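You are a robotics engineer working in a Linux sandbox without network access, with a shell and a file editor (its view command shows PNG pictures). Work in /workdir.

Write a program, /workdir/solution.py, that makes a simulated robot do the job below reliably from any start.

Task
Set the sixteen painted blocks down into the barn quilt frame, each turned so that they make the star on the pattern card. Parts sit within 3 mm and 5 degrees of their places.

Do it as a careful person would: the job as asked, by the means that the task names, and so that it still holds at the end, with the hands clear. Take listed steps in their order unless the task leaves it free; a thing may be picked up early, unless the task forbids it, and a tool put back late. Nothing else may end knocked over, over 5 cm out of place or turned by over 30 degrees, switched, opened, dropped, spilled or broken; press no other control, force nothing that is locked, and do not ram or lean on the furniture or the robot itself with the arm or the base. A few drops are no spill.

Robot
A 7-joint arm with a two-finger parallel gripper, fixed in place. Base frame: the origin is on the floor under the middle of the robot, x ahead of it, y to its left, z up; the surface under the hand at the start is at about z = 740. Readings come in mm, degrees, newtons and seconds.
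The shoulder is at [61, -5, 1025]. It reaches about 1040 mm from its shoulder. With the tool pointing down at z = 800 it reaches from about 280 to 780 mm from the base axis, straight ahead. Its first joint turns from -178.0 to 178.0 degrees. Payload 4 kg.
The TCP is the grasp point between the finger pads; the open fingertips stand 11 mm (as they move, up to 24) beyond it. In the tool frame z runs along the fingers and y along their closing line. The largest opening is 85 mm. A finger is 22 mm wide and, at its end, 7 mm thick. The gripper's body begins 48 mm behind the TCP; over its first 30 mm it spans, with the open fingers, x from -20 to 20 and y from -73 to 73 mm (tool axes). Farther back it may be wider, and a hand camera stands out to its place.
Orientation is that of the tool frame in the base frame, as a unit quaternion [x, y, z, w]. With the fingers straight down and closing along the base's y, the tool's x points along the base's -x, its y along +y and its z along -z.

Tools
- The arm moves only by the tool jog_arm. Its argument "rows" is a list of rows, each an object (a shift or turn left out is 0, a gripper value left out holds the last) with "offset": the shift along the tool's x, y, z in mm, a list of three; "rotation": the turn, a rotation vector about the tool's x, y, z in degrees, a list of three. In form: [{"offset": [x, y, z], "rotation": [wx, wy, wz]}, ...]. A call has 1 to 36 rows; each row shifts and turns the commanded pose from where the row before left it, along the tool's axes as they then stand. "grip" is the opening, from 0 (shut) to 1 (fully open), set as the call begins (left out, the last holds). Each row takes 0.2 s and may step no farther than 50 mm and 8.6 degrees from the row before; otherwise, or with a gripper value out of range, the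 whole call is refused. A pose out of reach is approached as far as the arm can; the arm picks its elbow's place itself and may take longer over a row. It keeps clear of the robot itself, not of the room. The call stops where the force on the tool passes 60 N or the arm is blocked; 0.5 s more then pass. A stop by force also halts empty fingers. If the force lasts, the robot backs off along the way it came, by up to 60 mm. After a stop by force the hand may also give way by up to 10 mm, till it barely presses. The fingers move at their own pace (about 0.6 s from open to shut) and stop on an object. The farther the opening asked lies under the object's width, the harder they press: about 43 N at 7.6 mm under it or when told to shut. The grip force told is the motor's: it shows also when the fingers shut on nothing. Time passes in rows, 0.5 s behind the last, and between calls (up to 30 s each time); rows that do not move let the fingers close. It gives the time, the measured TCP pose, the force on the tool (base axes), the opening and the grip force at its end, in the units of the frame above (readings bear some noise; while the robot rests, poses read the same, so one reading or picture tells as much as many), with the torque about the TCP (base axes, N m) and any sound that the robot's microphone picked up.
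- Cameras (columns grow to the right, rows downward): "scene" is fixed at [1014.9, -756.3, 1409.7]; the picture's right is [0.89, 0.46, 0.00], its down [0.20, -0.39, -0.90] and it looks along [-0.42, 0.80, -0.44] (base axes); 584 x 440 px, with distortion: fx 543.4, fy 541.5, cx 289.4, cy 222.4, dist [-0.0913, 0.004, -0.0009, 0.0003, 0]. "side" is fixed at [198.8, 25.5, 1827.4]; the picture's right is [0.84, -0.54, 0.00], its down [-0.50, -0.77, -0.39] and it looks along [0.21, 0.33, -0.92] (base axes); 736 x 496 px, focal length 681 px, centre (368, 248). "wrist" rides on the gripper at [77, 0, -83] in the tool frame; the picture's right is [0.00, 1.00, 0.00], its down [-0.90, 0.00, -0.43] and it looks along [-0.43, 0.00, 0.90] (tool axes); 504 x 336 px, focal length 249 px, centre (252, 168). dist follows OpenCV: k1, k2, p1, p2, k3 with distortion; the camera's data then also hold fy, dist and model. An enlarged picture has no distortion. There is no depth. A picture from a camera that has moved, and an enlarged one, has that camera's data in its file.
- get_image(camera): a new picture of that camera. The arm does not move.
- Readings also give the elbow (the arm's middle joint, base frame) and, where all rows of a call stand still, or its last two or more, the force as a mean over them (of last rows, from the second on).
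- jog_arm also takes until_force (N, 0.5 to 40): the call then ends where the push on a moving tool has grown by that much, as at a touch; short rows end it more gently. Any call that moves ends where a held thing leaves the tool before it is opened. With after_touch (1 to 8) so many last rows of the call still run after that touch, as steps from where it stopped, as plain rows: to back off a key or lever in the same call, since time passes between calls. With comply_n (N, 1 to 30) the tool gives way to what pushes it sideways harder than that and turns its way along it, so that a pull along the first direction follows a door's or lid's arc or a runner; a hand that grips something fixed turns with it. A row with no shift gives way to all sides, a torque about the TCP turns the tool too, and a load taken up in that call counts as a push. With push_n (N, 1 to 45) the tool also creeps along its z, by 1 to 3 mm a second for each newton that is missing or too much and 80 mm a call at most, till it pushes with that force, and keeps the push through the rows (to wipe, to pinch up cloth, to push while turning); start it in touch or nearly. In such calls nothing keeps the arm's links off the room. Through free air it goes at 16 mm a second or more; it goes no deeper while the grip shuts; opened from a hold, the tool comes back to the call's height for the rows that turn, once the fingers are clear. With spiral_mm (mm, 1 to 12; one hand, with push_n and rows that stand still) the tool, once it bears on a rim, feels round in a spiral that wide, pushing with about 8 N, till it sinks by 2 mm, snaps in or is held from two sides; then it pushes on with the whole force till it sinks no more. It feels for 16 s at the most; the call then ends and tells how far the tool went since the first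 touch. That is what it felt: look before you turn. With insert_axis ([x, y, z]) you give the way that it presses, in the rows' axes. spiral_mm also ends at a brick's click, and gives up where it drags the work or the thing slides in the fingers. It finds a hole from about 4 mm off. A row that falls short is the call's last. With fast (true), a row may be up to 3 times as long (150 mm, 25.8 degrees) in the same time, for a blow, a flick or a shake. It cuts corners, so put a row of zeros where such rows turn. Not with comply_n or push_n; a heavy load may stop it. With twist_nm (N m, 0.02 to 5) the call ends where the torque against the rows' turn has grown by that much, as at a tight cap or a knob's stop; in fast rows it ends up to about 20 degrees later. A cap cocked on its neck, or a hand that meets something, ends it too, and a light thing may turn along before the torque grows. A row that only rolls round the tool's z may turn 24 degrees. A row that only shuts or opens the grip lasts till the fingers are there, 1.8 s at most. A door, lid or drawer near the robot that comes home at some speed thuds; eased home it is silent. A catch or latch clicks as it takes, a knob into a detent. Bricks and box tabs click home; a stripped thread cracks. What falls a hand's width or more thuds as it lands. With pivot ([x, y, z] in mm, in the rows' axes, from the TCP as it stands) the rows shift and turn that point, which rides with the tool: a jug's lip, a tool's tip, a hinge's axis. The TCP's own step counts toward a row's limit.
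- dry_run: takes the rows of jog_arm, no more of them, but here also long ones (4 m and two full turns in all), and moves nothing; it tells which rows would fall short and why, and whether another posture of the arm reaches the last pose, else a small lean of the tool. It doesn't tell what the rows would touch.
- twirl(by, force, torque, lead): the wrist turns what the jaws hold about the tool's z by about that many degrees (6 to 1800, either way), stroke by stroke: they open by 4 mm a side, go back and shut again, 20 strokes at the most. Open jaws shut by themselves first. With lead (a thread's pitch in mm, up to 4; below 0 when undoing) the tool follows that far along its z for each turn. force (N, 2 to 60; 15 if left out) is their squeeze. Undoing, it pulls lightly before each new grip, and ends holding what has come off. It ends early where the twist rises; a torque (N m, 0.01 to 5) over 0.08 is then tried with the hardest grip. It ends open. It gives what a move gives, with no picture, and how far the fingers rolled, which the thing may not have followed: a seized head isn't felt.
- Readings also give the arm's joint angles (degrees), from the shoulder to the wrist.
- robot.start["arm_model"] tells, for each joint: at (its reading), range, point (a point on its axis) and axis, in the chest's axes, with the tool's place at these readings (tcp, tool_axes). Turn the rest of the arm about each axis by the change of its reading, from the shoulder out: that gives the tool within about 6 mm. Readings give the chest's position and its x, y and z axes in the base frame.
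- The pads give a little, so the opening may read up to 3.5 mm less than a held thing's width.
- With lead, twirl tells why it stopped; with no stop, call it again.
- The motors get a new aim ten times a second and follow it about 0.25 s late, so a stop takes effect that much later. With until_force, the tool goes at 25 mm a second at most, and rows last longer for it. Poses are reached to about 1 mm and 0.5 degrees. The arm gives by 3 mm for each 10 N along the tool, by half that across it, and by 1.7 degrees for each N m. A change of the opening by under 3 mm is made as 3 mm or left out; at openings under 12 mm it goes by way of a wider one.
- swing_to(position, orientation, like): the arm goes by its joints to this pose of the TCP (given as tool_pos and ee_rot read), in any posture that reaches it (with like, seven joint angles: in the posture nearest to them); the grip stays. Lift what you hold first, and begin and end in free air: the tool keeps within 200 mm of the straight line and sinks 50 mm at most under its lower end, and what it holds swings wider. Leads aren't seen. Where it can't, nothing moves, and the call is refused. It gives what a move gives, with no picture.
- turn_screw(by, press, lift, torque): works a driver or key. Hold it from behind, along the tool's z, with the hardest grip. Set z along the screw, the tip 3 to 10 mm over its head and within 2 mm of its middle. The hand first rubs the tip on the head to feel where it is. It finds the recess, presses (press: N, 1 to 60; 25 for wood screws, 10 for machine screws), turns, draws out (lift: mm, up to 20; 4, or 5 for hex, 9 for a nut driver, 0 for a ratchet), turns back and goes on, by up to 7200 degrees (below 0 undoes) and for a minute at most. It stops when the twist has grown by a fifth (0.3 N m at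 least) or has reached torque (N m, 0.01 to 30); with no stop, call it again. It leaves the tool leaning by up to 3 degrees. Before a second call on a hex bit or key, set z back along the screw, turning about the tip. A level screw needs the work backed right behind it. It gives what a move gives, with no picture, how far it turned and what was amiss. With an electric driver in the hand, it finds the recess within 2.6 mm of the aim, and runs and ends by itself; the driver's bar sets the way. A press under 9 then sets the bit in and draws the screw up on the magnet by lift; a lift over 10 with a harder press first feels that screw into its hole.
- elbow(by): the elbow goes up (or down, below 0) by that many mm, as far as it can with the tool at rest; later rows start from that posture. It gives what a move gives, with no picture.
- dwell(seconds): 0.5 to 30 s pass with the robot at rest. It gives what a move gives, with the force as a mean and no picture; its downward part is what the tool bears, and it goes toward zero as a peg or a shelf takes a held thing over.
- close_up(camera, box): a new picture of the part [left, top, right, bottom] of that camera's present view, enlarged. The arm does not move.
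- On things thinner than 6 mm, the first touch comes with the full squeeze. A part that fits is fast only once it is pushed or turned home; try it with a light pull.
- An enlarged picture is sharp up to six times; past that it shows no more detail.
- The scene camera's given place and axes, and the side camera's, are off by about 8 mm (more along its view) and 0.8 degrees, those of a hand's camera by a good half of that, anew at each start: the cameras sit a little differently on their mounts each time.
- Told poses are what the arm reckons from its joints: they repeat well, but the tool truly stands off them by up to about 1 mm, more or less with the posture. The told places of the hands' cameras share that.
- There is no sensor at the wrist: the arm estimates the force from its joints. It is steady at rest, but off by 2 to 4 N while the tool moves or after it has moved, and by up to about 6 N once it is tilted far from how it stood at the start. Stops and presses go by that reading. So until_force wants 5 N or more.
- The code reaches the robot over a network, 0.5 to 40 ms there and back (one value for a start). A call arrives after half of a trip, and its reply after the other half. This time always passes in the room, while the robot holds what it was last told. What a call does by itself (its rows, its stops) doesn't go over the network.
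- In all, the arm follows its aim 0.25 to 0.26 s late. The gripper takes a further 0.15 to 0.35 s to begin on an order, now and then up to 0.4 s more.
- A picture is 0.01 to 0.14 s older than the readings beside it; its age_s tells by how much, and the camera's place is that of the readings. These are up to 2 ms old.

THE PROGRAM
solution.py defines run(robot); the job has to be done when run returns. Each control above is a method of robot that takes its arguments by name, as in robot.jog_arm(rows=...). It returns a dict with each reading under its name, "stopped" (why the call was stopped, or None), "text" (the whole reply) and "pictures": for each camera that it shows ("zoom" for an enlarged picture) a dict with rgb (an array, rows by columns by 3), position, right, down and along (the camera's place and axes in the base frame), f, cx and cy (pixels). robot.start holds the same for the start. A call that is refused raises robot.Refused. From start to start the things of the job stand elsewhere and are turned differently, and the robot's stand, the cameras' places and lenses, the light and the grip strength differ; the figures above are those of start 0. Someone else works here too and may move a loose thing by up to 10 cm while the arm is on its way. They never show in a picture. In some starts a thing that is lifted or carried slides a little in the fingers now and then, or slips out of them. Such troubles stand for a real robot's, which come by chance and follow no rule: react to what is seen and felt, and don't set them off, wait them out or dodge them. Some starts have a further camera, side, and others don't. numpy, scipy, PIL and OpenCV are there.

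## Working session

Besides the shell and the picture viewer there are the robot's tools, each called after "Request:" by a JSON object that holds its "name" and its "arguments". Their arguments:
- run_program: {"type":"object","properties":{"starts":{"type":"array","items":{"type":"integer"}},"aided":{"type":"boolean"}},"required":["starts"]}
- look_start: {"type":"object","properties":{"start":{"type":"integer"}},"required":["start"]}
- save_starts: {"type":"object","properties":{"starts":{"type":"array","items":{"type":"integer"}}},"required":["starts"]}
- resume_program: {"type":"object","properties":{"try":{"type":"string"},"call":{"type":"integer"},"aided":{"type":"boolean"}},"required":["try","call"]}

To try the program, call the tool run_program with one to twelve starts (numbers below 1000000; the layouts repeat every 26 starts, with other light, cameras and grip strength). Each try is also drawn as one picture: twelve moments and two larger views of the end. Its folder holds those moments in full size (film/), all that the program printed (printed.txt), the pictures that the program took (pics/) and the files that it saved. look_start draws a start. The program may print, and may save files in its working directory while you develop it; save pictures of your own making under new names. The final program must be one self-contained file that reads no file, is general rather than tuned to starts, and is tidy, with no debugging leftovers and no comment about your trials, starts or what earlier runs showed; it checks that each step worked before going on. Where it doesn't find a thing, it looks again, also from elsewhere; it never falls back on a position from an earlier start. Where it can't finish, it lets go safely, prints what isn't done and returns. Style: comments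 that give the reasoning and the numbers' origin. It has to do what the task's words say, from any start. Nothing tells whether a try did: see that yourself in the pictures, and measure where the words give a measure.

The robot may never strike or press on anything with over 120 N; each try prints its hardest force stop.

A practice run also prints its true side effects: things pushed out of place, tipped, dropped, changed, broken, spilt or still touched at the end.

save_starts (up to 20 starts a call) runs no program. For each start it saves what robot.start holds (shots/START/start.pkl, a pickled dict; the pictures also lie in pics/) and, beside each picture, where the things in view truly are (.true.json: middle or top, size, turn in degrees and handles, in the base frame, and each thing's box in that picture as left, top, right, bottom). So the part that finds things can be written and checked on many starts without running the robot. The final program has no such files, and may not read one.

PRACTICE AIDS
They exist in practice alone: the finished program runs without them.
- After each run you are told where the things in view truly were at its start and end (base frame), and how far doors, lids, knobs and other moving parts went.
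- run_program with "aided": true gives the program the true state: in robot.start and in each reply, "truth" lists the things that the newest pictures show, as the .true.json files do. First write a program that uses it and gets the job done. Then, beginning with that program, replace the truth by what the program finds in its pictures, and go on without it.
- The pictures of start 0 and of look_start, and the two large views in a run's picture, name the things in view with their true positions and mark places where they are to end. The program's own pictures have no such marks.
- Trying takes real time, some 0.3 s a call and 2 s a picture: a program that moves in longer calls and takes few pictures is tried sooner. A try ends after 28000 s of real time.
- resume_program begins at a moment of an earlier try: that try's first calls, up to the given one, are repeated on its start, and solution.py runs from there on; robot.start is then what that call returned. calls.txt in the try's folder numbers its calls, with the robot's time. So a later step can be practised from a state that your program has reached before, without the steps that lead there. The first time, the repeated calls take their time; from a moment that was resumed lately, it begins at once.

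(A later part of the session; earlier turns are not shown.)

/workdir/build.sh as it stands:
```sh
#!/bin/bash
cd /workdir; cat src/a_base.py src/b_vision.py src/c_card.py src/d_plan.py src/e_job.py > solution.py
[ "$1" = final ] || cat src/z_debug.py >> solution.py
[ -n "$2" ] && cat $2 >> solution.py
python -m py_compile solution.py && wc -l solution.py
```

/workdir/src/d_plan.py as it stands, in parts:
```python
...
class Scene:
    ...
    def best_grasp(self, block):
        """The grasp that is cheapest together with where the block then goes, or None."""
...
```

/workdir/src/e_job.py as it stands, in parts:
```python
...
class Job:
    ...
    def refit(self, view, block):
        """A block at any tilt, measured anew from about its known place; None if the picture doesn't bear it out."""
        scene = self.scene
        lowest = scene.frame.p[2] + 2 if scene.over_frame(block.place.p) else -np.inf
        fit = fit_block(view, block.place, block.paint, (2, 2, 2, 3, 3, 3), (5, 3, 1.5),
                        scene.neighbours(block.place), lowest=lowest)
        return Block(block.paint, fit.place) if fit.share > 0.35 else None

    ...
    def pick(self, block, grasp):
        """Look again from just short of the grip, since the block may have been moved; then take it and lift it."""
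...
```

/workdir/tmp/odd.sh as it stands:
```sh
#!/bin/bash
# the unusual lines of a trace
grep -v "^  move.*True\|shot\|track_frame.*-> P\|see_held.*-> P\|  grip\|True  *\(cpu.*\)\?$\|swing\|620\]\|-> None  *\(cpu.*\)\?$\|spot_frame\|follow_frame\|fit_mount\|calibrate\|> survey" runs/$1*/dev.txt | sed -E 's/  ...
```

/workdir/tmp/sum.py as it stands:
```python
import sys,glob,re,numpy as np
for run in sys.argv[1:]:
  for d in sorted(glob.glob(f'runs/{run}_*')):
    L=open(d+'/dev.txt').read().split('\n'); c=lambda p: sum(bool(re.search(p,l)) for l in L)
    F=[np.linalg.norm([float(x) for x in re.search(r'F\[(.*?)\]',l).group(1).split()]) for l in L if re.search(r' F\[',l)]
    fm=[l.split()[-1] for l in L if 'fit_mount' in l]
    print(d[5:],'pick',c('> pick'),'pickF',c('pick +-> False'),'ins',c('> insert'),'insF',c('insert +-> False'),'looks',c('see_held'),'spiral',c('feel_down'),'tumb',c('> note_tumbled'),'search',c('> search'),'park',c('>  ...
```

```bash
cd /workdir && python tmp/sum.py 012; for s in 4 6 7; do echo == $s; tmp/odd.sh 012_start$s 150 | grep -v "^> pick.*751.*d1\|> park" | awk '/SAB/{f=1} f' | head -48; done
```

```text
012_start4 pick 23 pickF 0 ins 16 insF 0 looks 16 spiral 3 tumb 5 search 0 park 3 rec 0 insp 5 chk 1 follow 2 left 0 mvF 3 via 2 noroute 0 swing 2 Fmax 11 cal ['0.23'] seated 16 loose 0 t 604.0 shots 82
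012_start6 pick 24 pickF 0 ins 17 insF 1 looks 16 spiral 0 tumb 5 search 0 park 3 rec 1 insp 6 chk 1 follow 2 left 1 mvF 2 via 1 noroute 0 swing 1 Fmax 5 cal ['0.22'] seated 16 loose 0 t 591.0 shots 84
012_start7 pick 24 pickF 0 ins 17 insF 2 looks 16 spiral 1 tumb 4 search 0 park 3 rec 4 insp 6 chk 1 follow 2 left 3 mvF 7 via 1 noroute 0 swing 1 Fmax 14 cal ['0.17'] seated 16 loose 0 t 573.4 shots 81
== 4
SAB plan [(2, np.str_('side')), (5, np.str_('rim')), (8, np.str_('edge')), (11, np.str_('askew'))]
  move [P([517.2 452.7 787.2] y43.4 t0.4)] -> False t100 err[0.1 0.3 6. ] F[-4.   0.9  7. ] w46.0   
  feel_down [] -> None t102 err F[-1.3  3.9  0.9] w46.0 stopped in row 1: it sank and bears again, or is held from two sides
SAB side
> pick [red:P([296.4 511.1 751. ] y34.0 t0.0), G(c9.5 P([ -0.  -13.   14.9] y90.0 t54.0) o62 d0)]
  route [P([172.9 492.5 835.1] y96.2 t19.3), P([155.6 481.6 828.4] y74.2 t30.0)] cpu0.0
SAB drop P([151.4 468.1 767. ] y-15.9 t84.2) 84.23363823209596
> inspect [[151.4 468.1 751. ]]
  note_blocks [[151.4 468.1 751. ], 170] -> [red:P([203.6 357.3 751. ] y-172.4 t0.0), red:P([249.7 451.7 751. ] y-21.4 t0.0), green:P([181.9 567.6 751
  note_blocks [[151.4 468.1 751. ], 170] -> [red:P([250.6 451.7 751. ] y-21.4 t0.0), red:P([204.3 357.4 751. ] y-172.6 t0.0), green:P([182.9 567.6 751
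  note_blocks [[151.4 468.1 751. ], 170] -> [red:P([204.2 357.4 751. ] y-172.2 t0.0), red:P([250.3 451.9 751. ] y-21.3 t0.0), green:P([243.6 612.  751
> note_tumbled [[view, view, view], [151.4 468.1 751. ]]
  fit_tumbled 3 P([151.9 470.7 763.5] y-19.1 t88.8) tilt 91 area 1225
  refit [red:P([151.9 470.7 763.5] y-19.1 t88.8)DOWN] -> red:P([151.  470.7 762. ] y-18.7 t89.7)DOWN  
  refit [red:P([151.9 470.7 763.5] y-19.1 t88.8)DOWN] -> red:P([152.6 471.6 761.2] y-19.1 t89.9)  
  refit [red:P([151.9 470.7 763.5] y-19.1 t88.8)DOWN] -> red:P([151.5 470.4 763.1] y-22.0 t87.4)DOWN  
> pick [red:P([151.9 470.7 763.5] y-19.1 t88.8)DOWN, G(c15.8 P([  0.  -16.3   1.7] y90.0 t84.0) o62 d0)]
  refit [red:P([151.9 470.7 763.5] y-19.1 t88.8)DOWN] -> red:P([151.4 471.3 762.9] y-18.2 t89.4)DOWN  
  note_blocks [[151.4 468.1 759. ], 70] -> [red:P([150.9 471.1 751. ] y18.7 t0.0)]  
SAB rim
> pick [blue:P([596.3 109.7 751. ] y41.8 t0.0), G(c0.0 P([ 0.   0.  22.1] y0.0 t0.0) o62 d0)]
SAB drop P([469.6 413.6 774. ] y43.5 t0.1) 0.13199818409476713
> inspect [[469.6 413.6 764.3]]
  note_blocks [[469.6 413.6 764.3], 170] -> [red:P([345.6 579.6 751. ] y-33.2 t0.0)]  
  note_blocks [[469.6 413.6 764.3], 170] -> [red:P([345.8 580.6 751. ] y-33.5 t0.0)]  
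  note_blocks [[469.6 413.6 764.3], 170] -> [red:P([346.1 578.5 751. ] y-33.5 t0.0)]  
> note_tumbled [[view, view, view], [469.6 413.6 764.3]]
  fit_tumbled 3 P([471.3 411.7 768.7] y45.0 t5.2) tilt 5 area 869
  refit [blue:P([471.3 411.7 768.7] y45.0 t5.2)] -> blue:P([470.7 411.9 767.6] y44.2 t9.2)  
  refit [blue:P([471.3 411.7 768.7] y45.0 t5.2)] -> blue:P([470.4 412.7 769.4] y43.4 t9.9)  
  refit [blue:P([471.3 411.7 768.7] y45.0 t5.2)] -> blue:P([471.6 411.3 769.7] y42.9 t7.5)  
> pick [blue:P([471.3 411.7 768.7] y45.0 t5.2), G(c3.0 P([ 0.   1.7 22.9] y90.0 t6.0) o56 d1)]
  note_blocks [[471.3 411.7 768.7], 140] -> []  
  refit [blue:P([471.3 411.7 768.7] y45.0 t5.2)] -> blue:P([471.7 412.3 768.5] y43.7 t10.2)  
SAB edge
> pick [green:P([182.7 567.9 751. ] y-49.1 t0.0), G(c3.4 P([ 0.   0.  22.1] y0.0 t0.0) o62 d0)]
SAB drop P([542.  236.3 814. ] y34.4 t0.3) 0.25285299597289984
> inspect [[542.  236.3 760.3]]
  note_blocks [[542.  236.3 760.3], 170] -> [blue:P([630.6 230.4 751. ] y179.7 t0.0)]  
  note_blocks [[542.  236.3 760.3], 170] -> [blue:P([630.4 230.3 751. ] y-179.9 t0.0)]  
  note_blocks [[542.  236.3 760.3], 170] -> [blue:P([630.8 230.2 751. ] y179.8 t0.0)]  
> note_tumbled [[view, view, view], [542.  236.3 760.3]]
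  fit_tumbled 3 P([575.7 165.7 751.7] y124.2 t1.7) tilt 178 area 1957
  refit [green:P([575.7 165.7 751.7] y124.2 t1.7)DOWN] -> green:P([575.7 165.2 750.2] y123.7 t1.9)DOWN  
  refit [green:P([575.7 165.7 751.7] y124.2 t1.7)DOWN] -> green:P([576.  165.2 750.6] y124.9 t1.6)DOWN  
  refit [green:P([575.7 165.7 751.7] y124.2 t1.7)DOWN] -> green:P([576.  165.9 748. ] y124.2 t0.1)DOWN  
  best_grasp green:P([575.7 165.7 751.7] y124.2 t1.7)DOWN G(c40.9 P([  0.    6.6 -17.4] y90.0 t24.0) o62 d0) cpu1.6
> pick [green:P([575.7 165.7 751.7] y124.2 t1.7)DOWN, G(c40.9 P([  0.    6.6 -17.4] y90.0 t24.0) o62 d0)]
== 6
SAB plan [(2, np.str_('edge')), (5, np.str_('side')), (8, np.str_('rim')), (11, np.str_('askew'))]
SAB edge
> pick [green:P([605.7  29.5 751. ] y-20.7 t0.0), G(c0.0 P([ 0.   0.  22.1] y0.0 t0.0) o62 d0)]
SAB drop P([532.1 155.6 801. ] y-2.9 t0.1) 0.14691081243443171
> inspect [[532.1 155.6 761.4]]
  note_blocks [[532.1 155.6 761.4], 170] -> [blue:P([369.8  74.2 751. ] y142.6 t0.0)]  
  note_blocks [[532.1 155.6 761.4], 170] -> [red:P([683.9  80.3 751. ] y-178.8 t0.0)]  
  note_blocks [[532.1 155.6 761.4], 170] -> [blue:P([369.9  74.6 751. ] y142.9 t0.0), red:P([683.   80.7 751. ] y-178.5 t0.0)]  
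> note_tumbled [[view, view, view], [532.1 155.6 761.4]]
  fit_tumbled 3 P([554.6 158.9 762.7] y-41.8 t37.3) tilt 37 area 1136
  refit [green:P([554.6 158.9 762.7] y-41.8 t37.3)] -> green:P([555.  158.8 762.3] y-42.5 t35.9)  
  refit [green:P([554.6 158.9 762.7] y-41.8 t37.3)] -> green:P([555.2 158.4 762.5] y-42.1 t36.8)  
  refit [green:P([554.6 158.9 762.7] y-41.8 t37.3)] -> green:P([554.8 158.3 762.9] y-42.4 t37.4)  
> pick [green:P([554.6 158.9 762.7] y-41.8 t37.3), G(c12.5 P([-9.  -0.  12.4] y0.0 t36.0) o61 d0)]
  note_blocks [[554.6 158.9 762.7], 140] -> []  
  refit [green:P([554.6 158.9 762.7] y-41.8 t37.3)] -> green:P([554.2 159.3 761.4] y-42.7 t36.2)  
  note_blocks [[577.  120.6 752.6], 70] -> [green:P([577.6 120.2 751. ] y13.6 t0.0)]  
SAB side
> pick [green:P([352.5 493.5 751. ] y-174.6 t0.0), G(c9.1 P([ 0.  13.  14.9] y-90.0 t54.0) o62 d0)]
  route [P([362.6 501.9 834.9] y87.9 t10.3), P([358.7 493.6 828.1] y82.1 t30.0)] cpu0.0
SAB drop P([357.1 480.6 767. ] y172.0 t84.1) 84.10579353621465
  move [P([362.9 520.8 845.5] y81.8 t30.2)] -> False t223 err[ -3.6 -17.8 -28.2] F[-2.4  2.   0.1] w70.8   
> inspect [[357.1 480.6 751. ]]
  note_blocks [[357.1 480.6 751. ], 170] -> [green:P([280.6 593.7 751. ] y-99.5 t0.0), red:P([216.9 310.5 751. ] y156.2 t0.0)]  
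  note_blocks [[357.1 480.6 751. ], 170] -> [green:P([428.9 606.9 751. ] y-67.1 t0.0), green:P([280.9 594.  751. ] y-99.2 t0.0)]  
  note_blocks [[357.1 480.6 751. ], 170] -> [green:P([430. 606. 751.] y-67.1 t0.0)]  
> note_tumbled [[view, view, view], [357.1 480.6 751. ]]
  fit_tumbled 3 P([355.9 482.4 763.5] y168.1 t88.4) tilt 92 area 1207
  refit [green:P([355.9 482.4 763.5] y168.1 t88.4)DOWN] -> green:P([355.3 482.5 762.4] y169.3 t90.0)  
  refit [green:P([355.9 482.4 763.5] y168.1 t88.4)DOWN] -> green:P([355.7 483.6 761.7] y168.7 t89.9)DOWN  
  refit [green:P([355.9 482.4 763.5] y168.1 t88.4)DOWN] -> green:P([356.2 481.7 763.5] y167.3 t87.4)DOWN  
> pick [green:P([355.9 482.4 763.5] y168.1 t88.4)DOWN, G(c15.7 P([ 0.  17.2  3.3] y-90.0 t78.0) o62 d0)]
  note_blocks [[355.9 482.4 763.5], 140] -> []  
  refit [green:P([355.9 482.4 763.5] y168.1 t88.4)DOWN] -> green:P([355.5 482.9 762.9] y168.8 t90.0)DOWN  
  note_blocks [[356.7 481.2 757.5], 70] -> [green:P([356.4 484.8 751. ] y178.8 t0.0)]  
SAB rim
> pick [red:P([683.   80.7 751. ] y-178.5 t0.0), G(c0.0 P([ 0.   0.  22.1] y180.0 t0.0) o62 d0)]
SAB drop P([410.3 283.8 775. ] y-132.4 t0.1) 0.12254024040151829
> inspect [[410.3 283.8 765.4]]
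  note_blocks [[410.3 283.8 765.4], 170] -> [blue:P([318.9 156.8 751. ] y126.8 t0.0)]  
  note_blocks [[410.3 283.8 765.4], 170] -> []  
  note_blocks [[410.3 283.8 765.4], 170] -> [blue:P([320.  156.7 751. ] y127.0 t0.0)]  
> note_tumbled [[view, view, view], [410.3 283.8 765.4]]
  fit_tumbled 3 P([410.1 283.1 770.8] y-132.7 t9.7) tilt 10 area 1043
  refit [red:P([410.1 283.1 770.8] y-132.7 t9.7)] -> red:P([410.7 283.4 769.7] y-133.7 t11.4)  
  refit [red:P([410.1 283.1 770.8] y-132.7 t9.7)] -> red:P([410.3 282.  770.7] y-132.7 t9.3)  
  refit [red:P([410.1 283.1 770.8] y-132.7 t9.7)] -> red:P([410.7 283.5 769.6] y-133.2 t9.1)  
> pick [red:P([410.1 283.1 770.8] y-132.7 t9.7), G(c3.2 P([-0.  -3.3 23.2] y90.0 t12.0) o56 d1)]
== 7
SAB plan [(2, np.str_('rim')), (5, np.str_('askew')), (8, np.str_('edge')), (11, np.str_('side'))]
  move [P([452.9 290.9 787.4] y44.6 t0.4)] -> False t75 err[ 0.  -0.4  6.2] F[-2.7 -3.4 12.9] w45.8   
  feel_down [] -> None t77 err F[0.3 0.3 0.2] w45.8 stopped in row 1: it sank and bears again, or is held from two sides
SAB rim
> pick [red:P([655.9  18.7 751. ] y-87.6 t0.0), G(c2.0 P([ 0.   0.  22.1] y180.0 t0.0) o62 d0)]
  move [P([496.2 246.5 822.7] y44.6 t0.0)] -> False t108 err[ 68.5 -97.9  -0.9] F[ 1.8  1.2 -1.8] w33.9 stopped in row 5: the held thing left the tool
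> recover []
> inspect [[565.5 148.7 800.2]]
  note_blocks [[565.5 148.7 800.2], 170] -> [blue:P([441.4  60.  751. ] y-127.4 t0.0), blue:P([620.6 226.1 751. ] y159.2 t0.0), red:P([590.6 139.6 751
  note_blocks [[565.5 148.7 800.2], 170] -> [red:P([591.  139.6 751. ] y-67.1 t0.0), blue:P([621.3 226.2 751. ] y159.1 t0.0)]  
  note_blocks [[565.5 148.7 800.2], 170] -> [blue:P([441.1  60.2 751. ] y-127.4 t0.0), blue:P([620.5 226.  751. ] y159.1 t0.0), red:P([590.4 139.3 751
> note_tumbled [[view, view, view], [565.5 148.7 800.2]]
  fit_tumbled 3 P([582.5  93.5 763.1] y-81.3 t39.6) tilt 40 area 1007
  refit [red:P([582.5  93.5 763.1] y-81.3 t39.6)] -> red:P([582.5  93.6 761.6] y-79.7 t37.9)  
  refit [red:P([582.5  93.5 763.1] y-81.3 t39.6)] -> red:P([582.9  93.6 761.8] y-79.7 t38.3)  
  refit [red:P([582.5  93.5 763.1] y-81.3 t39.6)] -> red:P([582.8  93.7 762.2] y-79.4 t38.6)  
> pick [red:P([582.5  93.5 763.1] y-81.3 t39.6), G(c13.3 P([-10.4  -0.   11.5] y0.0 t42.0) o62 d0)]
  refit [red:P([582.5  93.5 763.1] y-81.3 t39.6)] -> red:P([583.1  94.  760.9] y-80.4 t37.7)  
  note_blocks [[572.4  53.5 752.5], 70] -> [red:P([572.8  53.2 751. ] y-23.9 t0.0)]  
SAB askew
> pick [red:P([590.8 139.6 751. ] y-67.0 t0.0), G(c0.0 P([ 0.   0.  22.1] y90.0 t0.0) o62 d0)]
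SAB drop P([504.4 267.1 801. ] y-99.6 t0.2) 0.17019322040610713
> inspect [[504.4 267.1 777.9]]
  note_blocks [[504.4 267.1 777.9], 170] -> [blue:P([619.9 225.5 751. ] y159.0 t0.0), blue:P([358.1 155.9 751. ] y-105.1 t0.0)]  
  note_blocks [[504.4 267.1 777.9], 170] -> [blue:P([620.5 225.3 751. ] y159.1 t0.0)]  
  note_blocks [[504.4 267.1 777.9], 170] -> [blue:P([621.3 225.6 751. ] y159.0 t0.0), blue:P([359.1 156.1 751. ] y-104.9 t0.0)]  
> note_tumbled [[view, view, view], [504.4 267.1 777.9]]
  fit_tumbled 3 P([503.7 269.9 772.4] y-105.6 t3.4) tilt 3 area 1031
  refit [red:P([503.7 269.9 772.4] y-105.6 t3.4)] -> red:P([503.5 269.8 772.3] y-104.9 t0.4)  
  refit [red:P([503.7 269.9 772.4] y-105.6 t3.4)] -> red:P([503.8 269.1 772.7] y-105.9 t2.9)  
  refit [red:P([503.7 269.9 772.4] y-105.6 t3.4)] -> red:P([504.2 269.8 772.2] y-104.9 t1.2)  
> pick [red:P([503.7 269.9 772.4] y-105.6 t3.4), G(c1.2 P([ 0.   1.7 22.9] y90.0 t6.0) o62 d1)]
  note_blocks [[503.7 269.9 772.4], 140] -> []  
  refit [red:P([503.7 269.9 772.4] y-105.6 t3.4)] -> red:P([503.4 269.8 771.7] y-105.2 t1.2)  
  move [P([409.7 419.2 798.1] y44.6 t0.6)] -> False t266 err[ 0.3 -0.2  1.1] F[1.  0.2 1.5] w33.9 stopped in row 5: the held thing left the tool
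  insert  -> False  
> recover []
> inspect [[410.4 419.5 777. ]]
  note_blocks [[410.4 419.5 777. ], 170] -> [red:P([410.  418.2 764.6] y135.0 t0.0), red:P([378.8 546.5 751. ] y74.9 t0.0)]  
SAB edge
> pick [green:P([217.4 573.1 751. ] y119.3 t0.0), G(c0.1 P([ 0.   0.  22.1] y-90.0 t0.0) o62 d0)]
SAB drop P([608.  281.8 801. ] y105.6 t0.1) 0.1153488504908066
> inspect [[608.  281.8 760.6]]
  note_blocks [[608.  281.8 760.6], 170] -> [green:P([671.9 299.6 751. ] y13.8 t0.0), blue:P([621.5 223.4 751. ] y160.6 t0.0)]  
SAB side
> pick [red:P([378.8 546.5 751. ] y74.9 t0.0), G(c9.0 P([-13.    0.   14.9] y0.0 t54.0) o62 d0)]
  route [P([365.5 523.5 824.4] y79.3 t14.3), P([374.3 546.6 828.9] y83.4 t30.0)] cpu0.0
  move [P([374.3 546.6 828.9] y83.4 t30.0)] -> False t376 err[-1.7 -4.9 -1. ] F[ 0.2  0.9 -0.2] w45.8   
```

```bash
cd /workdir && cat tmp/sab.py > tmp/x.py; echo "SAB_PLAN = lambda r: zip((1, 2, 4, 6, 8, 10, 12), [str(k) for k in r.permutation(['flip', 'side_pocket', 'flip_frame', 'onblock', 'wrong', 'frame', 'lose'])])" >> tmp/x.py; ./build.sh dev tmp/x.py
cat > tmp/odd2.sh <<'E'
#!/bin/bash
# a brief story of a trace
tmp/odd.sh $1 ${2:-140} | grep -v "^> pick.*751\. *\].*d1\|> park\|refit.*-> [a-z]\|^  note_blocks\|> note_tumbled\|route \[\|best_grasp.*G(\|sank and\|SAB plan" | grep -v "move.*-> False.*err\[.* [4-7]\.[0-9 ]\] F.*w4[56].. *$"
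E
chmod +x tmp/odd2.sh
```

```text
1628 solution.py
```

Request:
{"name": "run_program", "arguments": {"starts": [9,10,11]}}

```text
start 9: the program crashed; ended at 581 s after 346 calls; force stops 0; side effects: bq block0 is still touched; picture: runs/013_start9/film.png
truly, at the start (base frame, mm): barn quilt frame middle [554.0, 270.0, 750.0], turned -46.0 degrees; quilt block middle [708.0, -127.0, 751.0], turned -136.0 degrees; quilt block middle [732.0, 167.0, 751.0], turned 78.0 degrees; quilt block middle [171.0, 374.0, 751.0], turned 37.0 degrees; quilt block middle [671.0, 76.0, 751.0], turned -125.0 degrees; quilt block middle [344.0, 347.0, 751.0], turned -58.0 degrees; quilt block middle [387.0, 485.0, 751.0], turned 59.0 degrees; quilt block middle [451.0, 89.0, 751.0], turned -122.0 degrees; quilt block middle [245.0, 541.0, 751.0], turned -152.0 degrees; quilt block middle [923.0, 71.0, 751.0], turned -74.0 degrees; quilt block middle [889.0, 276.0, 751.0], turned -40.0 degrees; quilt block middle [852.0, 177.0, 751.0], turned 20.0 degrees; quilt block middle [450.0, 430.0, 751.0], turned 35.0 degrees; quilt block middle [498.0, 516.0, 751.0], turned 0.0 degrees; quilt block middle [357.0, 556.0, 751.0], turned 30.0 degrees; quilt block middle [445.0, 607.0, 751.0], turned -54.0 degrees
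truly, at the end (base frame, mm): barn quilt frame middle [549.0, 258.0, 750.0], turned -47.0 degrees; quilt block middle [708.0, -126.0, 801.0], turned -136.0 degrees; quilt block middle [592.0, 255.0, 765.0], turned 43.0 degrees; quilt block middle [550.0, 300.0, 765.0], turned 133.0 degrees; quilt block middle [548.0, 216.0, 765.0], turned -47.0 degrees; quilt block middle [510.0, 345.0, 765.0], turned -47.0 degrees; quilt block middle [463.0, 219.0, 765.0], turned 43.0 degrees; quilt block middle [466.0, 304.0, 765.0], turned -137.0 degrees; quilt block middle [504.0, 175.0, 765.0], turned -47.0 degrees; quilt block middle [636.0, 297.0, 765.0], turned -137.0 degrees; quilt block middle [589.0, 171.0, 765.0], turned 133.0 degrees; quilt block middle [595.0, 341.0, 765.0], turned 133.0 degrees; quilt block middle [633.0, 212.0, 765.0], turned 43.0 degrees; quilt block middle [677.0, 253.0, 765.0], turned -47.0 degrees; quilt block middle [555.0, 385.0, 765.0], turned 43.0 degrees; quilt block middle [422.0, 263.0, 765.0], turned 133.0 degrees
seated 15 loose 0 t 581.4 shots 77
Traceback (most recent call last):
  File "solution.py", line 1540, in run
    _run(robot)
    ~~~~^^^^^^^
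  File "solution.py", line 1483, in run
    job.work()
    ~~~~~~~~^^
  File "solution.py", line 1458, in work
    if self.handle_next():
       ~~~~~~~~~~~~~~~~^^
  File "solution.py", line 1625, in _hn2
    _sabotage(self, self.plan.pop(0)[1], self.rng); return True
    ~~~~~~~~~^^^^^^^^^^^^^^^^^^^^^^^^^^^^^^^^^^^^^
  File "solution.py", line 1609, in _sabotage
    b = min(sc.loose, key=lambda b: abs(apart(b.place.p, job.arm.shoulder) - 520))
ValueError: min() iterable argument is empty

start 10: the program ran to its end; ended at 772 s after 472 calls; force stops 0; side effects: none; picture: runs/013_start10/film.png
truly, at the start (base frame, mm): barn quilt frame middle [485.0, 348.0, 750.0], turned -42.0 degrees; quilt block middle [630.0, 44.0, 751.0], turned 81.0 degrees; quilt block middle [676.0, 236.0, 751.0], turned 72.0 degrees; quilt block middle [228.0, 380.0, 751.0], turned 127.0 degrees; quilt block middle [377.0, 147.0, 751.0], turned -65.0 degrees; quilt block middle [305.0, 536.0, 751.0], turned -22.0 degrees; quilt block middle [188.0, 607.0, 751.0], turned 111.0 degrees; quilt block middle [575.0, 106.0, 751.0], turned 127.0 degrees; quilt block middle [103.0, 535.0, 751.0], turned 1.0 degrees; quilt block middle [842.0, 185.0, 751.0], turned 119.0 degrees; quilt block middle [716.0, 24.0, 751.0], turned -55.0 degrees; quilt block middle [709.0, 157.0, 751.0], turned -3.0 degrees; quilt block middle [378.0, 737.0, 751.0], turned 40.0 degrees; quilt block middle [418.0, 556.0, 751.0], turned 67.0 degrees; quilt block middle [187.0, 480.0, 751.0], turned 39.0 degrees; quilt block middle [285.0, 667.0, 751.0], turned -129.0 degrees
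truly, at the end (base frame, mm): barn quilt frame middle [485.0, 348.0, 750.0], turned -42.0 degrees; quilt block middle [527.0, 350.0, 765.0], turned 48.0 degrees; quilt block middle [443.0, 346.0, 765.0], turned -132.0 degrees; quilt block middle [484.0, 390.0, 765.0], turned 138.0 degrees; quilt block middle [488.0, 306.0, 765.0], turned -42.0 degrees; quilt block middle [439.0, 431.0, 765.0], turned -43.0 degrees; quilt block middle [532.0, 265.0, 765.0], turned 138.0 degrees; quilt block middle [399.0, 387.0, 765.0], turned -133.0 degrees; quilt block middle [568.0, 395.0, 765.0], turned -132.0 degrees; quilt block middle [524.0, 435.0, 765.0], turned 138.0 degrees; quilt block middle [447.0, 261.0, 765.0], turned -43.0 degrees; quilt block middle [403.0, 302.0, 765.0], turned 48.0 degrees; quilt block middle [572.0, 309.0, 765.0], turned 48.0 degrees; quilt block middle [490.0, 221.0, 765.0], turned -132.0 degrees; quilt block middle [479.0, 476.0, 765.0], turned 48.0 degrees; quilt block middle [612.0, 354.0, 765.0], turned -42.0 degrees
seated 16 loose 0 t 771.9 shots 116

start 11: the program ran to its end; ended at 526 s after 319 calls; force stops 0; side effects: none; picture: runs/013_start11/film.png
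truly, at the start (base frame, mm): barn quilt frame middle [438.0, 401.0, 750.0], turned -45.0 degrees; quilt block middle [537.0, 99.0, 751.0], turned -155.0 degrees; quilt block middle [695.0, 74.0, 751.0], turned -53.0 degrees; quilt block middle [258.0, 517.0, 751.0], turned 60.0 degrees; quilt block middle [559.0, 8.0, 751.0], turned -29.0 degrees; quilt block middle [226.0, 304.0, 751.0], turned 137.0 degrees; quilt block middle [306.0, 579.0, 751.0], turned 46.0 degrees; quilt block middle [638.0, 152.0, 751.0], turned -1.0 degrees; quilt block middle [328.0, 789.0, 751.0], turned -147.0 degrees; quilt block middle [804.0, 266.0, 751.0], turned -30.0 degrees; quilt block middle [688.0, 360.0, 751.0], turned -38.0 degrees; quilt block middle [654.0, 16.0, 751.0], turned 55.0 degrees; quilt block middle [94.0, 483.0, 751.0], turned 34.0 degrees; quilt block middle [125.0, 625.0, 751.0], turned -5.0 degrees; quilt block middle [295.0, 722.0, 751.0], turned -137.0 degrees; quilt block middle [343.0, 662.0, 751.0], turned 41.0 degrees
truly, at the end (base frame, mm): barn quilt frame middle [437.0, 400.0, 750.0], turned -45.0 degrees; quilt block middle [395.0, 399.0, 765.0], turned -135.0 degrees; quilt block middle [438.0, 442.0, 765.0], turned 135.0 degrees; quilt block middle [480.0, 401.0, 765.0], turned 45.0 degrees; quilt block middle [437.0, 358.0, 765.0], turned -45.0 degrees; quilt block middle [352.0, 442.0, 765.0], turned 135.0 degrees; quilt block middle [396.0, 316.0, 765.0], turned -45.0 degrees; quilt block middle [522.0, 358.0, 765.0], turned 45.0 degrees; quilt block middle [522.0, 443.0, 765.0], turned -135.0 degrees; quilt block middle [481.0, 315.0, 765.0], turned 135.0 degrees; quilt block middle [395.0, 485.0, 765.0], turned -45.0 degrees;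 quilt block middle [479.0, 486.0, 765.0], turned 135.0 degrees; quilt block middle [353.0, 358.0, 765.0], turned 45.0 degrees; quilt block middle [309.0, 399.0, 765.0], turned 135.0 degrees; quilt block middle [439.0, 273.0, 765.0], turned -134.0 degrees; quilt block middle [565.0, 400.0, 765.0], turned -45.0 degrees
Not done: row 1 steps farther than a row can; nothing moved. No block is seen to sit at row 3 column 1.
seated 15 loose 0 t 525.9 shots 72
```

```bash
cd /workdir && python tmp/sum.py 013 | cut -c1-220; tail -25 runs/013_start11/dev.txt | cut -c1-230; echo; tmp/odd2.sh 013_start9 | head -70
```

```text
013_start10 pick 27 pickF 2 ins 19 insF 1 looks 22 spiral 1 tumb 8 search 1 park 3 rec 3 insp 11 chk 3 follow 7 left 0 mvF 12 via 3 noroute 0 swing 6 Fmax 11 cal ['0.26'] seated 16 loose 0 t 771.9 shots 116
013_start11 pick 20 pickF 1 ins 16 insF 0 looks 16 spiral 2 tumb 1 search 2 park 2 rec 2 insp 2 chk 1 follow 2 left 0 mvF 2 via 0 noroute 0 swing 5 Fmax 11 cal ['0.3'] eps farther than a row can; nothing moved. No block 
seated 15 loose 0 t 525.9 shots 72
013_start9 pick 23 pickF 1 ins 16 insF 0 looks 16 spiral 4 tumb 2 search 1 park 4 rec 1 insp 2 chk 1 follow 2 left 0 mvF 9 via 1 noroute 0 swing 4 Fmax 13 cal ['0.26']  min(sc.loose, key=lambda b: abs(apart(b.place.p, jo
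ValueError: min() iterable argument is empty
  note_blocks [[352.6 442.2 766. ], 170] -> []  
> note_tumbled [[view, view, view], [352.6 442.2 766. ]]
  fit_tumbled 3 P([353.3 442.6 767.9] y-43.9 t4.2) tilt 4 area 755
  refit [red:P([353.3 442.6 767.9] y-43.9 t4.2)] -> red:P([353.2 443.  767.8] y-44.2 t4.1)  
  refit [red:P([353.3 442.6 767.9] y-43.9 t4.2)] -> red:P([353.3 440.5 768.3] y-45.3 t4.0)  
  refit [red:P([353.3 442.6 767.9] y-43.9 t4.2)] -> red:P([351.4 442.9 767.7] y-46.3 t5.2)  
  note_tumbled  -> None  cpu0.9
  inspect  -> None  cpu1.5
SAB flip_frame
> pick [red:P([353.3 442.6 767.9] y-43.9 t4.2), G(c15.5 P([13.  -0.  14.9] y180.0 t54.0) o50 d0)]
  move [P([400.6 397.5 828.9] y135.6 t49.8)] -> True t511 err[0.1 0.3 0.8] F[-1.2 -1.7  1.7] w50.0 j[  0  68 -50  80  -2  59 106]   
  shot 71
  note_blocks [[353.3 442.6 767.9], 140] -> []  
  refit [red:P([353.3 442.6 767.9] y-43.9 t4.2)] -> red:P([354.2 440.9 767.4] y-45.4 t2.4)  
  move [P([381.8 412.1 804.4] y135.6 t51.8)] -> True t512 err[0.4 0.2 0.5] F[ 0.4 -1.1 -0.6] w50.0 j[  0  70 -50  84  -4  52 109]   
  move [P([362.8 431.9 782.8] y135.6 t51.8)] -> True t514 err[ 0.7 -0.4  0.7] F[ 2.4 -3.3  3.9] w49.1 j[  3  72 -50  85  -4  48 108]   
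  grip [34.0] -> None t516 err F[ 2.5 -4.1  4.2] w46.0 j[  3  72 -50  85  -4  48 108]   
  move [P([362.8 431.9 817.5] y135.6 t51.8)] -> True t516 err[-0.8 -0.3  0.6] F[-0.2 -1.7 -0.8] w46.0 j[  2  69 -51  86  -5  50 106]   
  pick  -> True  
> recover []
  move [P([362.  431.6 768.2] y135.7 t51.7)] -> False t520 err[ 0.6 -0.4 15.2] F[ 0.  -0.2  2. ] w46.0 j[  2  73 -50  86  -4  48 108] stopped in row 12: the force on the tool changed by as much as was asked; the commanded pose now
  grip [50.0] -> None t521 err F[ 0.2 -0.5  4. ] w49.1 j[  2  72 -50  86  -4  48 108]   
  move [P([392.4 400.9 834.4] y135.7 t51.7)] -> True t523 err[-0.6  0.3  0. ] F[-0.7 -1.3 -0.1] w50.0 j[ -2  68 -52  83  -4  56 107]   
  recover  -> None  
  move [P([437.9 400.7 950. ] y46.7 t0.0)] -> True t526 err[0.1 0.2 0.1] F[-4.  -0.7 -3.4] w50.0 j[43 37 -6 71  4 72 -3]   

  find_card [[view, view, view]] -> None [P([752.3 451.6 877.8] y46.5 t60.0), P([554.4 269.7 761.8] y44.3 t0.0), P([ 76.4   0.9 -77.6] y89.8
  note_strays [[view, view, view, view, view, view, view]] -> None [] 
  feel_down [] -> None t95 err F[-1.5  1.2  5.5] w46.0  t: 95.2 | tool_pos: [510.3, 351.1, 788.2] | ee_rot: [0.925, 0.38, -0.004, 0.006] | f
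SAB flip_frame
> pick [red:P([387.4 486.1 751. ] y-120.7 t0.0), G(c10.0 P([13.  -0.  14.9] y180.0 t54.0) o62 d0)]
  move [P([567.9 233.5 907.5] y33.4 t70.0)] -> False t111 err[-60.4  74.  -29.9] F[ 0.2  0.2 -1.7] w46.0   
  move [P([567.9 233.5 907.5] y33.4 t70.0)] -> False t112 err[-59.8  72.6 -30.6] F[ 0.4  1.3 -0.5] w46.0   
> recover []
  move [P([508.1 306.1 780.5] y44.7 t33.4)] -> False t117 err[-1.   0.4 21. ] F[ 0.6  0.5 -0.5] w46.0 stopped in row 23: the force on the to
  move [P([535.6 317.2 863.5] y44.7 t33.5)] -> False t120 err[-11.7  -4.7 -17.6] F[1.2 1.1 0. ] w49.6   
> inspect [[496.1 300.6 863.8]]
  fit_tumbled 3 P([497.6 302.9 784.8] y-37.3 t89.8) tilt 90 area 1209
> pick [red:P([497.6 302.9 784.8] y-37.3 t89.8)DOWN, G(c15.5 P([16.9 -0.   3.3] y180.0 t78.0) o62 d0)]
SAB lose
SAB lose blue:P([ 709.4 -129.2  751. ] y42.6 t0.0)
  feel_down [] -> None t332 err F[0.9 1.8 3.2] w46.0  t: 331.5 | tool_pos: [591.3, 254.6, 787.2] | ee_rot: [0.932, 0.361, 0.0, -0.001] | ft_
> inspect [[594.7 265.9 765.8]]
  fit_tumbled 3 P([591.  254.6 767.8] y-137.3 t2.5) tilt 2 area 890
> pick [blue:P([591.  254.6 767.8] y-137.3 t2.5), G(c6.9 P([ 0.   0.  22.1] y180.0 t0.0) o50 d1)]
  pick  -> False  
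> pick [blue:P([592.5 255.2 766.7] y-137.9 t1.9), G(c26.6 P([21.2 -0.  17.4] y180.0 t30.0) o50 d0)]
> pick [red:P([923.4  69.7 751. ] y106.4 t0.0), G(c17.7 P([-0.   8.  17.6] y-90.0 t30.0) o62 d0)]
> pick [red:P([889.8 275.8 751. ] y139.9 t0.0), G(c19.9 P([ 0.  10.8 16.8] y-90.0 t42.0) o62 d0)]
  move [P([589.7 171.5 786.8] y-46.9 t0.9)] -> False t526 err[0. 0. 6.] F[-3.  -0.1 10.8] w46.0   
> check_frame []
> search []
  note_strays [[view, view, view]] -> None [] 
SAB frame
SAB frame P([539.8 346.6 761.8] y28.0 t0.0)
SAB onblock
> pick [blue:P([ 709.6 -127.8  751. ] y43.4 t0.0), G(c7.6 P([ 0.   0.  22.1] y90.0 t0.0) o62 d0)]
```

```bash
cd /workdir && grep -B4 -A9 "feel_down.* t: " runs/013_start9/dev.txt | grep -v "^  shot" | sed -E 's/ j\[[^]]*\]//; s/\| ee_rot.*//' | cut -c1-200 | grep -B5 -A8 "w46.0  t: " | head -40; echo; grep -B12 "^> inspect" runs/013_start11/dev.txt | tail -32| sed -E 's/ j\[[^]]*\]//; s/\| ee_rot.*//' | cut -c1-200
```

```text
  move [P([512.3 354.9 799.1] y44.0 t1.1)] -> True t74 err[-0.6  0.3  0.4] F[-0.2 -0.6  0.5] w46.0   
  move [P([512.3 354.9 799.1] y44.0 t1.1)] -> True t76 err[-0.6  0.2  0.4] F[-0.3 -0.2 -0.1] w46.0   
  move [P([512.3 354.9 799.1] y44.0 t1.1)] -> True t77 err[-0.6  0.2  0.3] F[-0.3 -0.2  0. ] w46.0   
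  move [P([512.3 354.9 788.1] y44.0 t1.1)] -> False t78 err[-0.1 -0.6  5.6] F[-3.2 -4.4 10.1] w46.0   
  feel_down [] -> None t95 err F[-1.5  1.2  5.5] w46.0  t: 95.2 | tool_pos: [510.3, 351.1, 788.2] 
  grip [50.0] -> None t97 err F[-0.4 -0.3 -1.4] w49.6   
  move [P([510.2 351.6 859.1] y44.7 t0.8)] -> True t98 err[ 0.  -1.  -3.6] F[0.4 0.2 0.3] w49.6   
  track_frame [[P([512.8 355.3 765.8] y134.3 t0.0)]] -> P([552.4 266.2 761.6] y44.8 t0.2)  
  note_blocks [[513.1 355.  765.8], 40] -> [red:P([510.2 351.2 765.8] y134.8 t0.0)]  
  insert  -> True  
SAB flip_frame
> pick [red:P([387.4 486.1 751. ] y-120.7 t0.0), G(c10.0 P([13.  -0.  14.9] y180.0 t54.0) o62 d0)]
  move [P([351.8 426.2 807. ] y59.3 t54.0)] -> True t102 err[ 1.2  1.8 -2. ] F[-2.   1.3 -1.6] w61.6   
--
  see_held [] -> P([595.5 264.9 802.8] y-135.2 t0.5) blue:P([ 0.6  0.3 21.7] y179.9 t0.4)DOWN 
  track_frame [[P([595.5 264.9 802.8] y-135.2 t0.5)]] -> P([552.2 266.5 761.7] y44.8 t0.2)  
  move [P([594.  266.  798.5] y44.7 t0.4)] -> True t317 err[ 0.1 -0.4 -0.1] F[ 1.6  0.1 -0.9] w46.0   
  move [P([594.  266.  787.5] y44.7 t0.4)] -> False t319 err[ 0.1 -0.7  5.3] F[-2.9 -1.   7.6] w46.0   
  feel_down [] -> None t332 err F[0.9 1.8 3.2] w46.0  t: 331.5 | tool_pos: [591.3, 254.6, 787.2] 
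  grip [50.0] -> None t333 err F[2.2 2.1 2.6] w49.6   
  move [P([591.3 254.  857.1] y42.5 t0.5)] -> True t334 err[-0.8 -0.7 -2.5] F[0.3 1.3 0.1] w49.6   
  note_blocks [[594.7 265.9 765.8], 40] -> []  
  insert  -> True  
> inspect [[594.7 265.9 765.8]]
  move [P([602.  296.2 916.7] y76.5 t12.0)] -> True t336 err[-1.  -1.1 -1.4] F[ 1.2  1.5 -0.3] w85.2   
  note_blocks [[594.7 265.9 765.8], 170] -> []  
--

  note_blocks [[654.8  16.1 751. ], 140] -> [red:P([654.2  16.1 751. ] y-124.3 t0.0), blue:P([559.4   7.7 751. ] y151.2 t0.0), blue:P([696.   73.6 751. ] y127.0 t0.0), red:P([638.2 152.5 751. ] y179.2
  move [P([654.2  16.1 808.1] y145.7 t0.0)] -> True t84 err[0.5 0.2 0.3] F[-1.6 -1.  -1.8] w61.9   
  move [P([654.2  16.1 773.1] y145.7 t0.0)] -> True t86 err[ 0.3  0.2 -0.2] F[-0.5  0.1  1.1] w61.9   
  grip [34.0] -> None t87 err F[-1.  -0.1  0.7] w34.0   
  pick  -> False  
> recover []
  grip [50.0] -> None t88 err F[-1.1 -0.2  0.9] w50.0   
  move [P([654.4  16.  843.9] y145.8 t0.2)] -> True t90 err[-0.3  0.3  0.7] F[-0.1 -0.1 -4.3] w50.0   
  recover  -> None  
SAB no pick
  move [P([438.3 400.7 980. ] y46.6 t0.0)] -> True t93 err[ 0.4  0.5 -0.7] F[ 0.1 -2.7 -0.6] w50.0   
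  swing [P([438.3 400.7 980. ] y46.6 t0.0)] -> None t96 err[ 0.2  0.2 -0.1] F[-0.6  0.2 -2.8] w50.0   
> inspect [[654.2  16.1 751. ]]
--
  shot 66
  see_held [] -> P([353.2 441.6 800.4] y-44.4 t0.8) red:P([-0.3  0.1 22.5] y90.0 t0.7)DOWN 
  track_frame [[P([353.2 441.6 800.4] y-44.4 t0.8)]] -> P([437.4 400.  761.6] y45.1 t0.3)  
  move [P([352.9 442.5 799.2] y45.1 t0.7)] -> True t490 err[-0.1  0.2  0.1] F[-1.1 -1.7 -0.9] w46.0   
  move [P([352.9 442.5 788.2] y45.1 t0.7)] -> True t492 err[-0.4 -0.3  0.1] F[ 0.2 -2.8  0.3] w46.0   
  grip [50.0] -> None t493 err F[ 0.3 -2.6  0.5] w50.0   
  move [P([353.2 442.2 859.6] y45.1 t0.7)] -> True t495 err[-0.1 -0.3  0.5] F[-1.9 -0.9 -3.5] w50.0   
  shot 67
  track_frame [[P([352.5 442.2 766. ] y-44.9 t0.0)]] -> P([437.9 400.7 761.5] y45.3 t0.1)  
  note_blocks [[352.6 442.2 766. ], 40] -> [red:P([352.8 442.8 766. ] y-44.7 t0.0)]  
  insert  -> True  
SAB wrong (2, 0) -90 red:P([-30.  90.   4.] y0.0 t0.0)
> inspect [[352.6 442.2 766. ]]
```

```bash
cd /workdir && tmp/odd2.sh 013_start10 135 | head -80; tmp/odd2.sh 013_start11 135 | head -30
```

```text
  find_card [[view, view, view]] -> None [P([719.4 516.3 877.3] y42.2 t60.1), P([485.9 347.9 761.1] y47.6 t0.0), P([ 86.6   0.7 -90.3] 
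  note_strays [[view, view, view, view, view, view, view]] -> None [] 
SAB flip_frame
> pick [blue:P([630.6  43.1 751. ] y-98.6 t0.0), G(c9.8 P([ -0.  -13.   14.9] y90.0 t54.0) o62 d0)]
  move [P([449.6 448.2 964.1] y57.2 t70.0)] -> False t94 err[  56.1 -135.9  -49. ] F[ 2.3  0.  -3.4] w46.1   
  move [P([449.6 448.2 964.1] y57.2 t70.0)] -> False t95 err[  55.  -135.2  -49.4] F[ 2.2 -0.7 -2.6] w46.1   
> recover []
  move [P([504.6 313.  783. ] y26.4 t42.4)] -> False t102 err[ 0.5  0.7 14.6] F[ 2.7 -0.6 -0.4] w46.1 stopped in row 33: the force on t
  move [P([511.2 350.3 854.1] y26.4 t42.4)] -> False t105 err[-1.7 -9.7 -9. ] F[ 0.3 -0.3 -1.4] w50.8   
> inspect [[499.  297.5 902.9]]
  fit_tumbled 3 P([504.3 298.  783.1] y-44.0 t89.6) tilt 90 area 1339
> pick [blue:P([504.3 298.  783.1] y-44.0 t89.6), G(c16.9 P([  0.5 -16.8   5. ] y90.0 t72.0) o62 d0)]
SAB onblock
> pick [red:P([103.9 535.3 751. ] y-178.6 t0.0), G(c4.6 P([ 0.   0.  22.1] y180.0 t0.0) o62 d0)]
SAB drop P([601.  128.1 802. ] y-142.4 t0.2) 0.1505216963544121
> inspect [[601.  128.1 751. ]]
  fit_tumbled 3 P([617.3  95.3 763.4] y-111.9 t40.4) tilt 40 area 1041
SAB wrong
> pick [red:P([616.8  94.9 751. ] y-113.2 t0.0), G(c0.0 P([ 0.   0.  22.1] y90.0 t0.0) o62 d0)]
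SAB wrong (3, 1) -90 red:P([-90.  30.   4.] y-180.0 t0.0)
> inspect [[402.9 301.5 765.1]]
  fit_tumbled 3 P([403.4 301.8 766.3] y-42.7 t2.6) tilt 3 area 759
> pick [red:P([403.4 301.8 766.3] y-42.7 t2.6), G(c1.0 P([ 0.   0.  22.1] y0.0 t0.0) o62 d1)]
SAB lose
SAB lose red:P([716.3  23.3 751. ] y125.4 t0.0)
  pick  -> False  
> recover []
> inspect [[188.4 608.2 751. ]]
SAB frame
SAB frame P([440.4 393.5 761.1] y48.0 t0.0)
SAB side_pocket
> pick [red:P([715.6  23.2 751. ] y125.3 t0.0), G(c9.2 P([13.  -0.  14.9] y180.0 t54.0) o62 d0)]
SAB drop P([447.  266.4 788. ] y-133.8 t86.1) 86.06842082136608
> inspect [[447.  266.4 765.1]]
  fit_tumbled 3 P([381.2 366.9 758.7] y-174.8 t18.9) tilt 19 area 1307
  move [P([490.  303.6 798.5] y-42.5 t12.8)] -> False t469 err[-0.1  2.7 12. ] F[ 1.1 -0.3 -1.2] w46.1 stopped in row 4: the force on t
  move [P([489.8 303.9 798.6] y-42.3 t12.9)] -> False t472 err[ 0.4  0.3 12.1] F[ 0.7 -1.1 -1.8] w46.1 stopped in row 4: the force on t
  move [P([489.9 303.9 798.9] y-42.3 t13.0)] -> False t476 err[-0.   0.1 11.5] F[ 1.   1.5 -0.7] w46.1 stopped in row 4: the force on t
  insert  -> False  
  move [P([564.3 229.8 772.6] y24.5 t14.0)] -> False t481 err[ 0.2  0.8 22.9] F[ 1.1 -0.4 -1.6] w46.1 stopped in row 3: the force on th
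> inspect [[487.8 305.4 765.1]]
> inspect [[561.7 228.4 751.5]]
> pick [red:P([561.1 212.3 751. ] y24.0 t0.0), G(c20.7 P([  2.3 -12.8  15.1] y100.0 t0.0) o69 d0)]
  pick  -> False  
> inspect [[561.1 212.3 751. ]]
  fit_tumbled 3 P([561.7 229.1 772.5] y23.1 t5.4) tilt 5 area 963
> pick [red:P([561.7 229.1 772.5] y23.1 t5.4), G(c1.3 P([ 0.   0.  22.1] y0.0 t0.0) o62 d1)]
> check_frame []
> inspect [[612.5 353.6 765.1]]
  fit_tumbled 3 P([754.2 479.8 784.6] y7.9 t57.3) tilt 57 area 0
> check_frame []
> search []
  note_strays [[view, view, view]] -> None [[420.3 246.9 751. ]] 
> inspect [[420.3 246.9 751. ]]
  fit_tumbled 3 P([424.4 241.7 772. ] y-120.5 t0.7) tilt 1 area 923
SAB flip
> pick [red:P([424.4 241.7 772. ] y-120.5 t0.7), G(c9.3 P([ -0.  -13.   14.9] y90.0 t54.0) o62 d0)]
  move [P([485.2  88.7 833.1] y4.5 t75.0)] -> False t703 err[-11.4  26.7  -2.8] F[ 1.3  0.2 -4. ] w46.4   
  move [P([485.2  88.7 833.1] y4.5 t75.0)] -> False t704 err[-11.3  26.9  -2.6] F[ 1.7  0.1 -3.7] w46.4   
> recover []
  move [P([517.8 123.  823.9] y-9.3 t54.7)] -> False t710 err[-32.1  -5.9 -22.8] F[-0.2 -0.7 -2.5] w50.8   
> inspect [[456.4 113.8 822.6]]
  fit_tumbled 3 P([453.1 112.9 763.3] y-77.3 t88.8) tilt 89 area 1229
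> pick [red:P([453.1 112.9 763.3] y-77.3 t88.8), G(c15.2 P([  0.  -16.7   3.4] y90.0 t78.0) o62 d0)]
> check_frame []
  find_card [[view, view, view]] -> None [P([633.9 574.8 877.3] y45.8 t60.1), P([438.5 400.8 762. ] y45.4 t0.0), P([ 78.1  -2.9 -89.5] 
  note_strays [[view, view, view, view, view, view, view]] -> None [] 
SAB onblock
> pick [red:P([654.8  16.1 751. ] y-123.8 t0.0), G(c7.3 P([ 0.   0.  22.1] y-90.0 t0.0) o62 d0)]
  pick  -> False  
> recover []
SAB no pick
> inspect [[654.2  16.1 751. ]]
SAB lose
SAB lose red:P([226.3 305.1 751. ] y-42.3 t0.0)
> pick [red:P([804.7 266.3 751. ] y150.1 t0.0), G(c17.8 P([ 8.   0.  17.6] y180.0 t30.0) o62 d0)]
> pick [red:P([328.3 790.1 751. ] y33.5 t0.0), G(c26.9 P([-7.6 -2.8 17.6] y20.0 t30.0) o74 d0)]
> check_frame []
> search []
  note_strays [[view, view, view]] -> None [] 
> search []
  note_strays [[view]] -> None [] 
  note_strays [[view]] -> None [] 
SAB wrong
> pick [red:P([225.9 303.8 751. ] y-42.5 t0.0), G(c0.0 P([ 0.   0.  22.1] y90.0 t0.0) o62 d0)]
SAB wrong (2, 0) -90 red:P([-30.  90.   4.] y0.0 t0.0)
> inspect [[352.6 442.2 766. ]]
  fit_tumbled 3 P([353.3 442.6 767.9] y-43.9 t4.2) tilt 4 area 755
SAB flip_frame
> pick [red:P([353.3 442.6 767.9] y-43.9 t4.2), G(c15.5 P([13.  -0.  14.9] y180.0 t54.0) o50 d0)]
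> recover []
  move [P([362.  431.6 768.2] y135.7 t51.7)] -> False t520 err[ 0.6 -0.4 15.2] F[ 0.  -0.2  2. ] w46.0 stopped in row 12: the force on 
```

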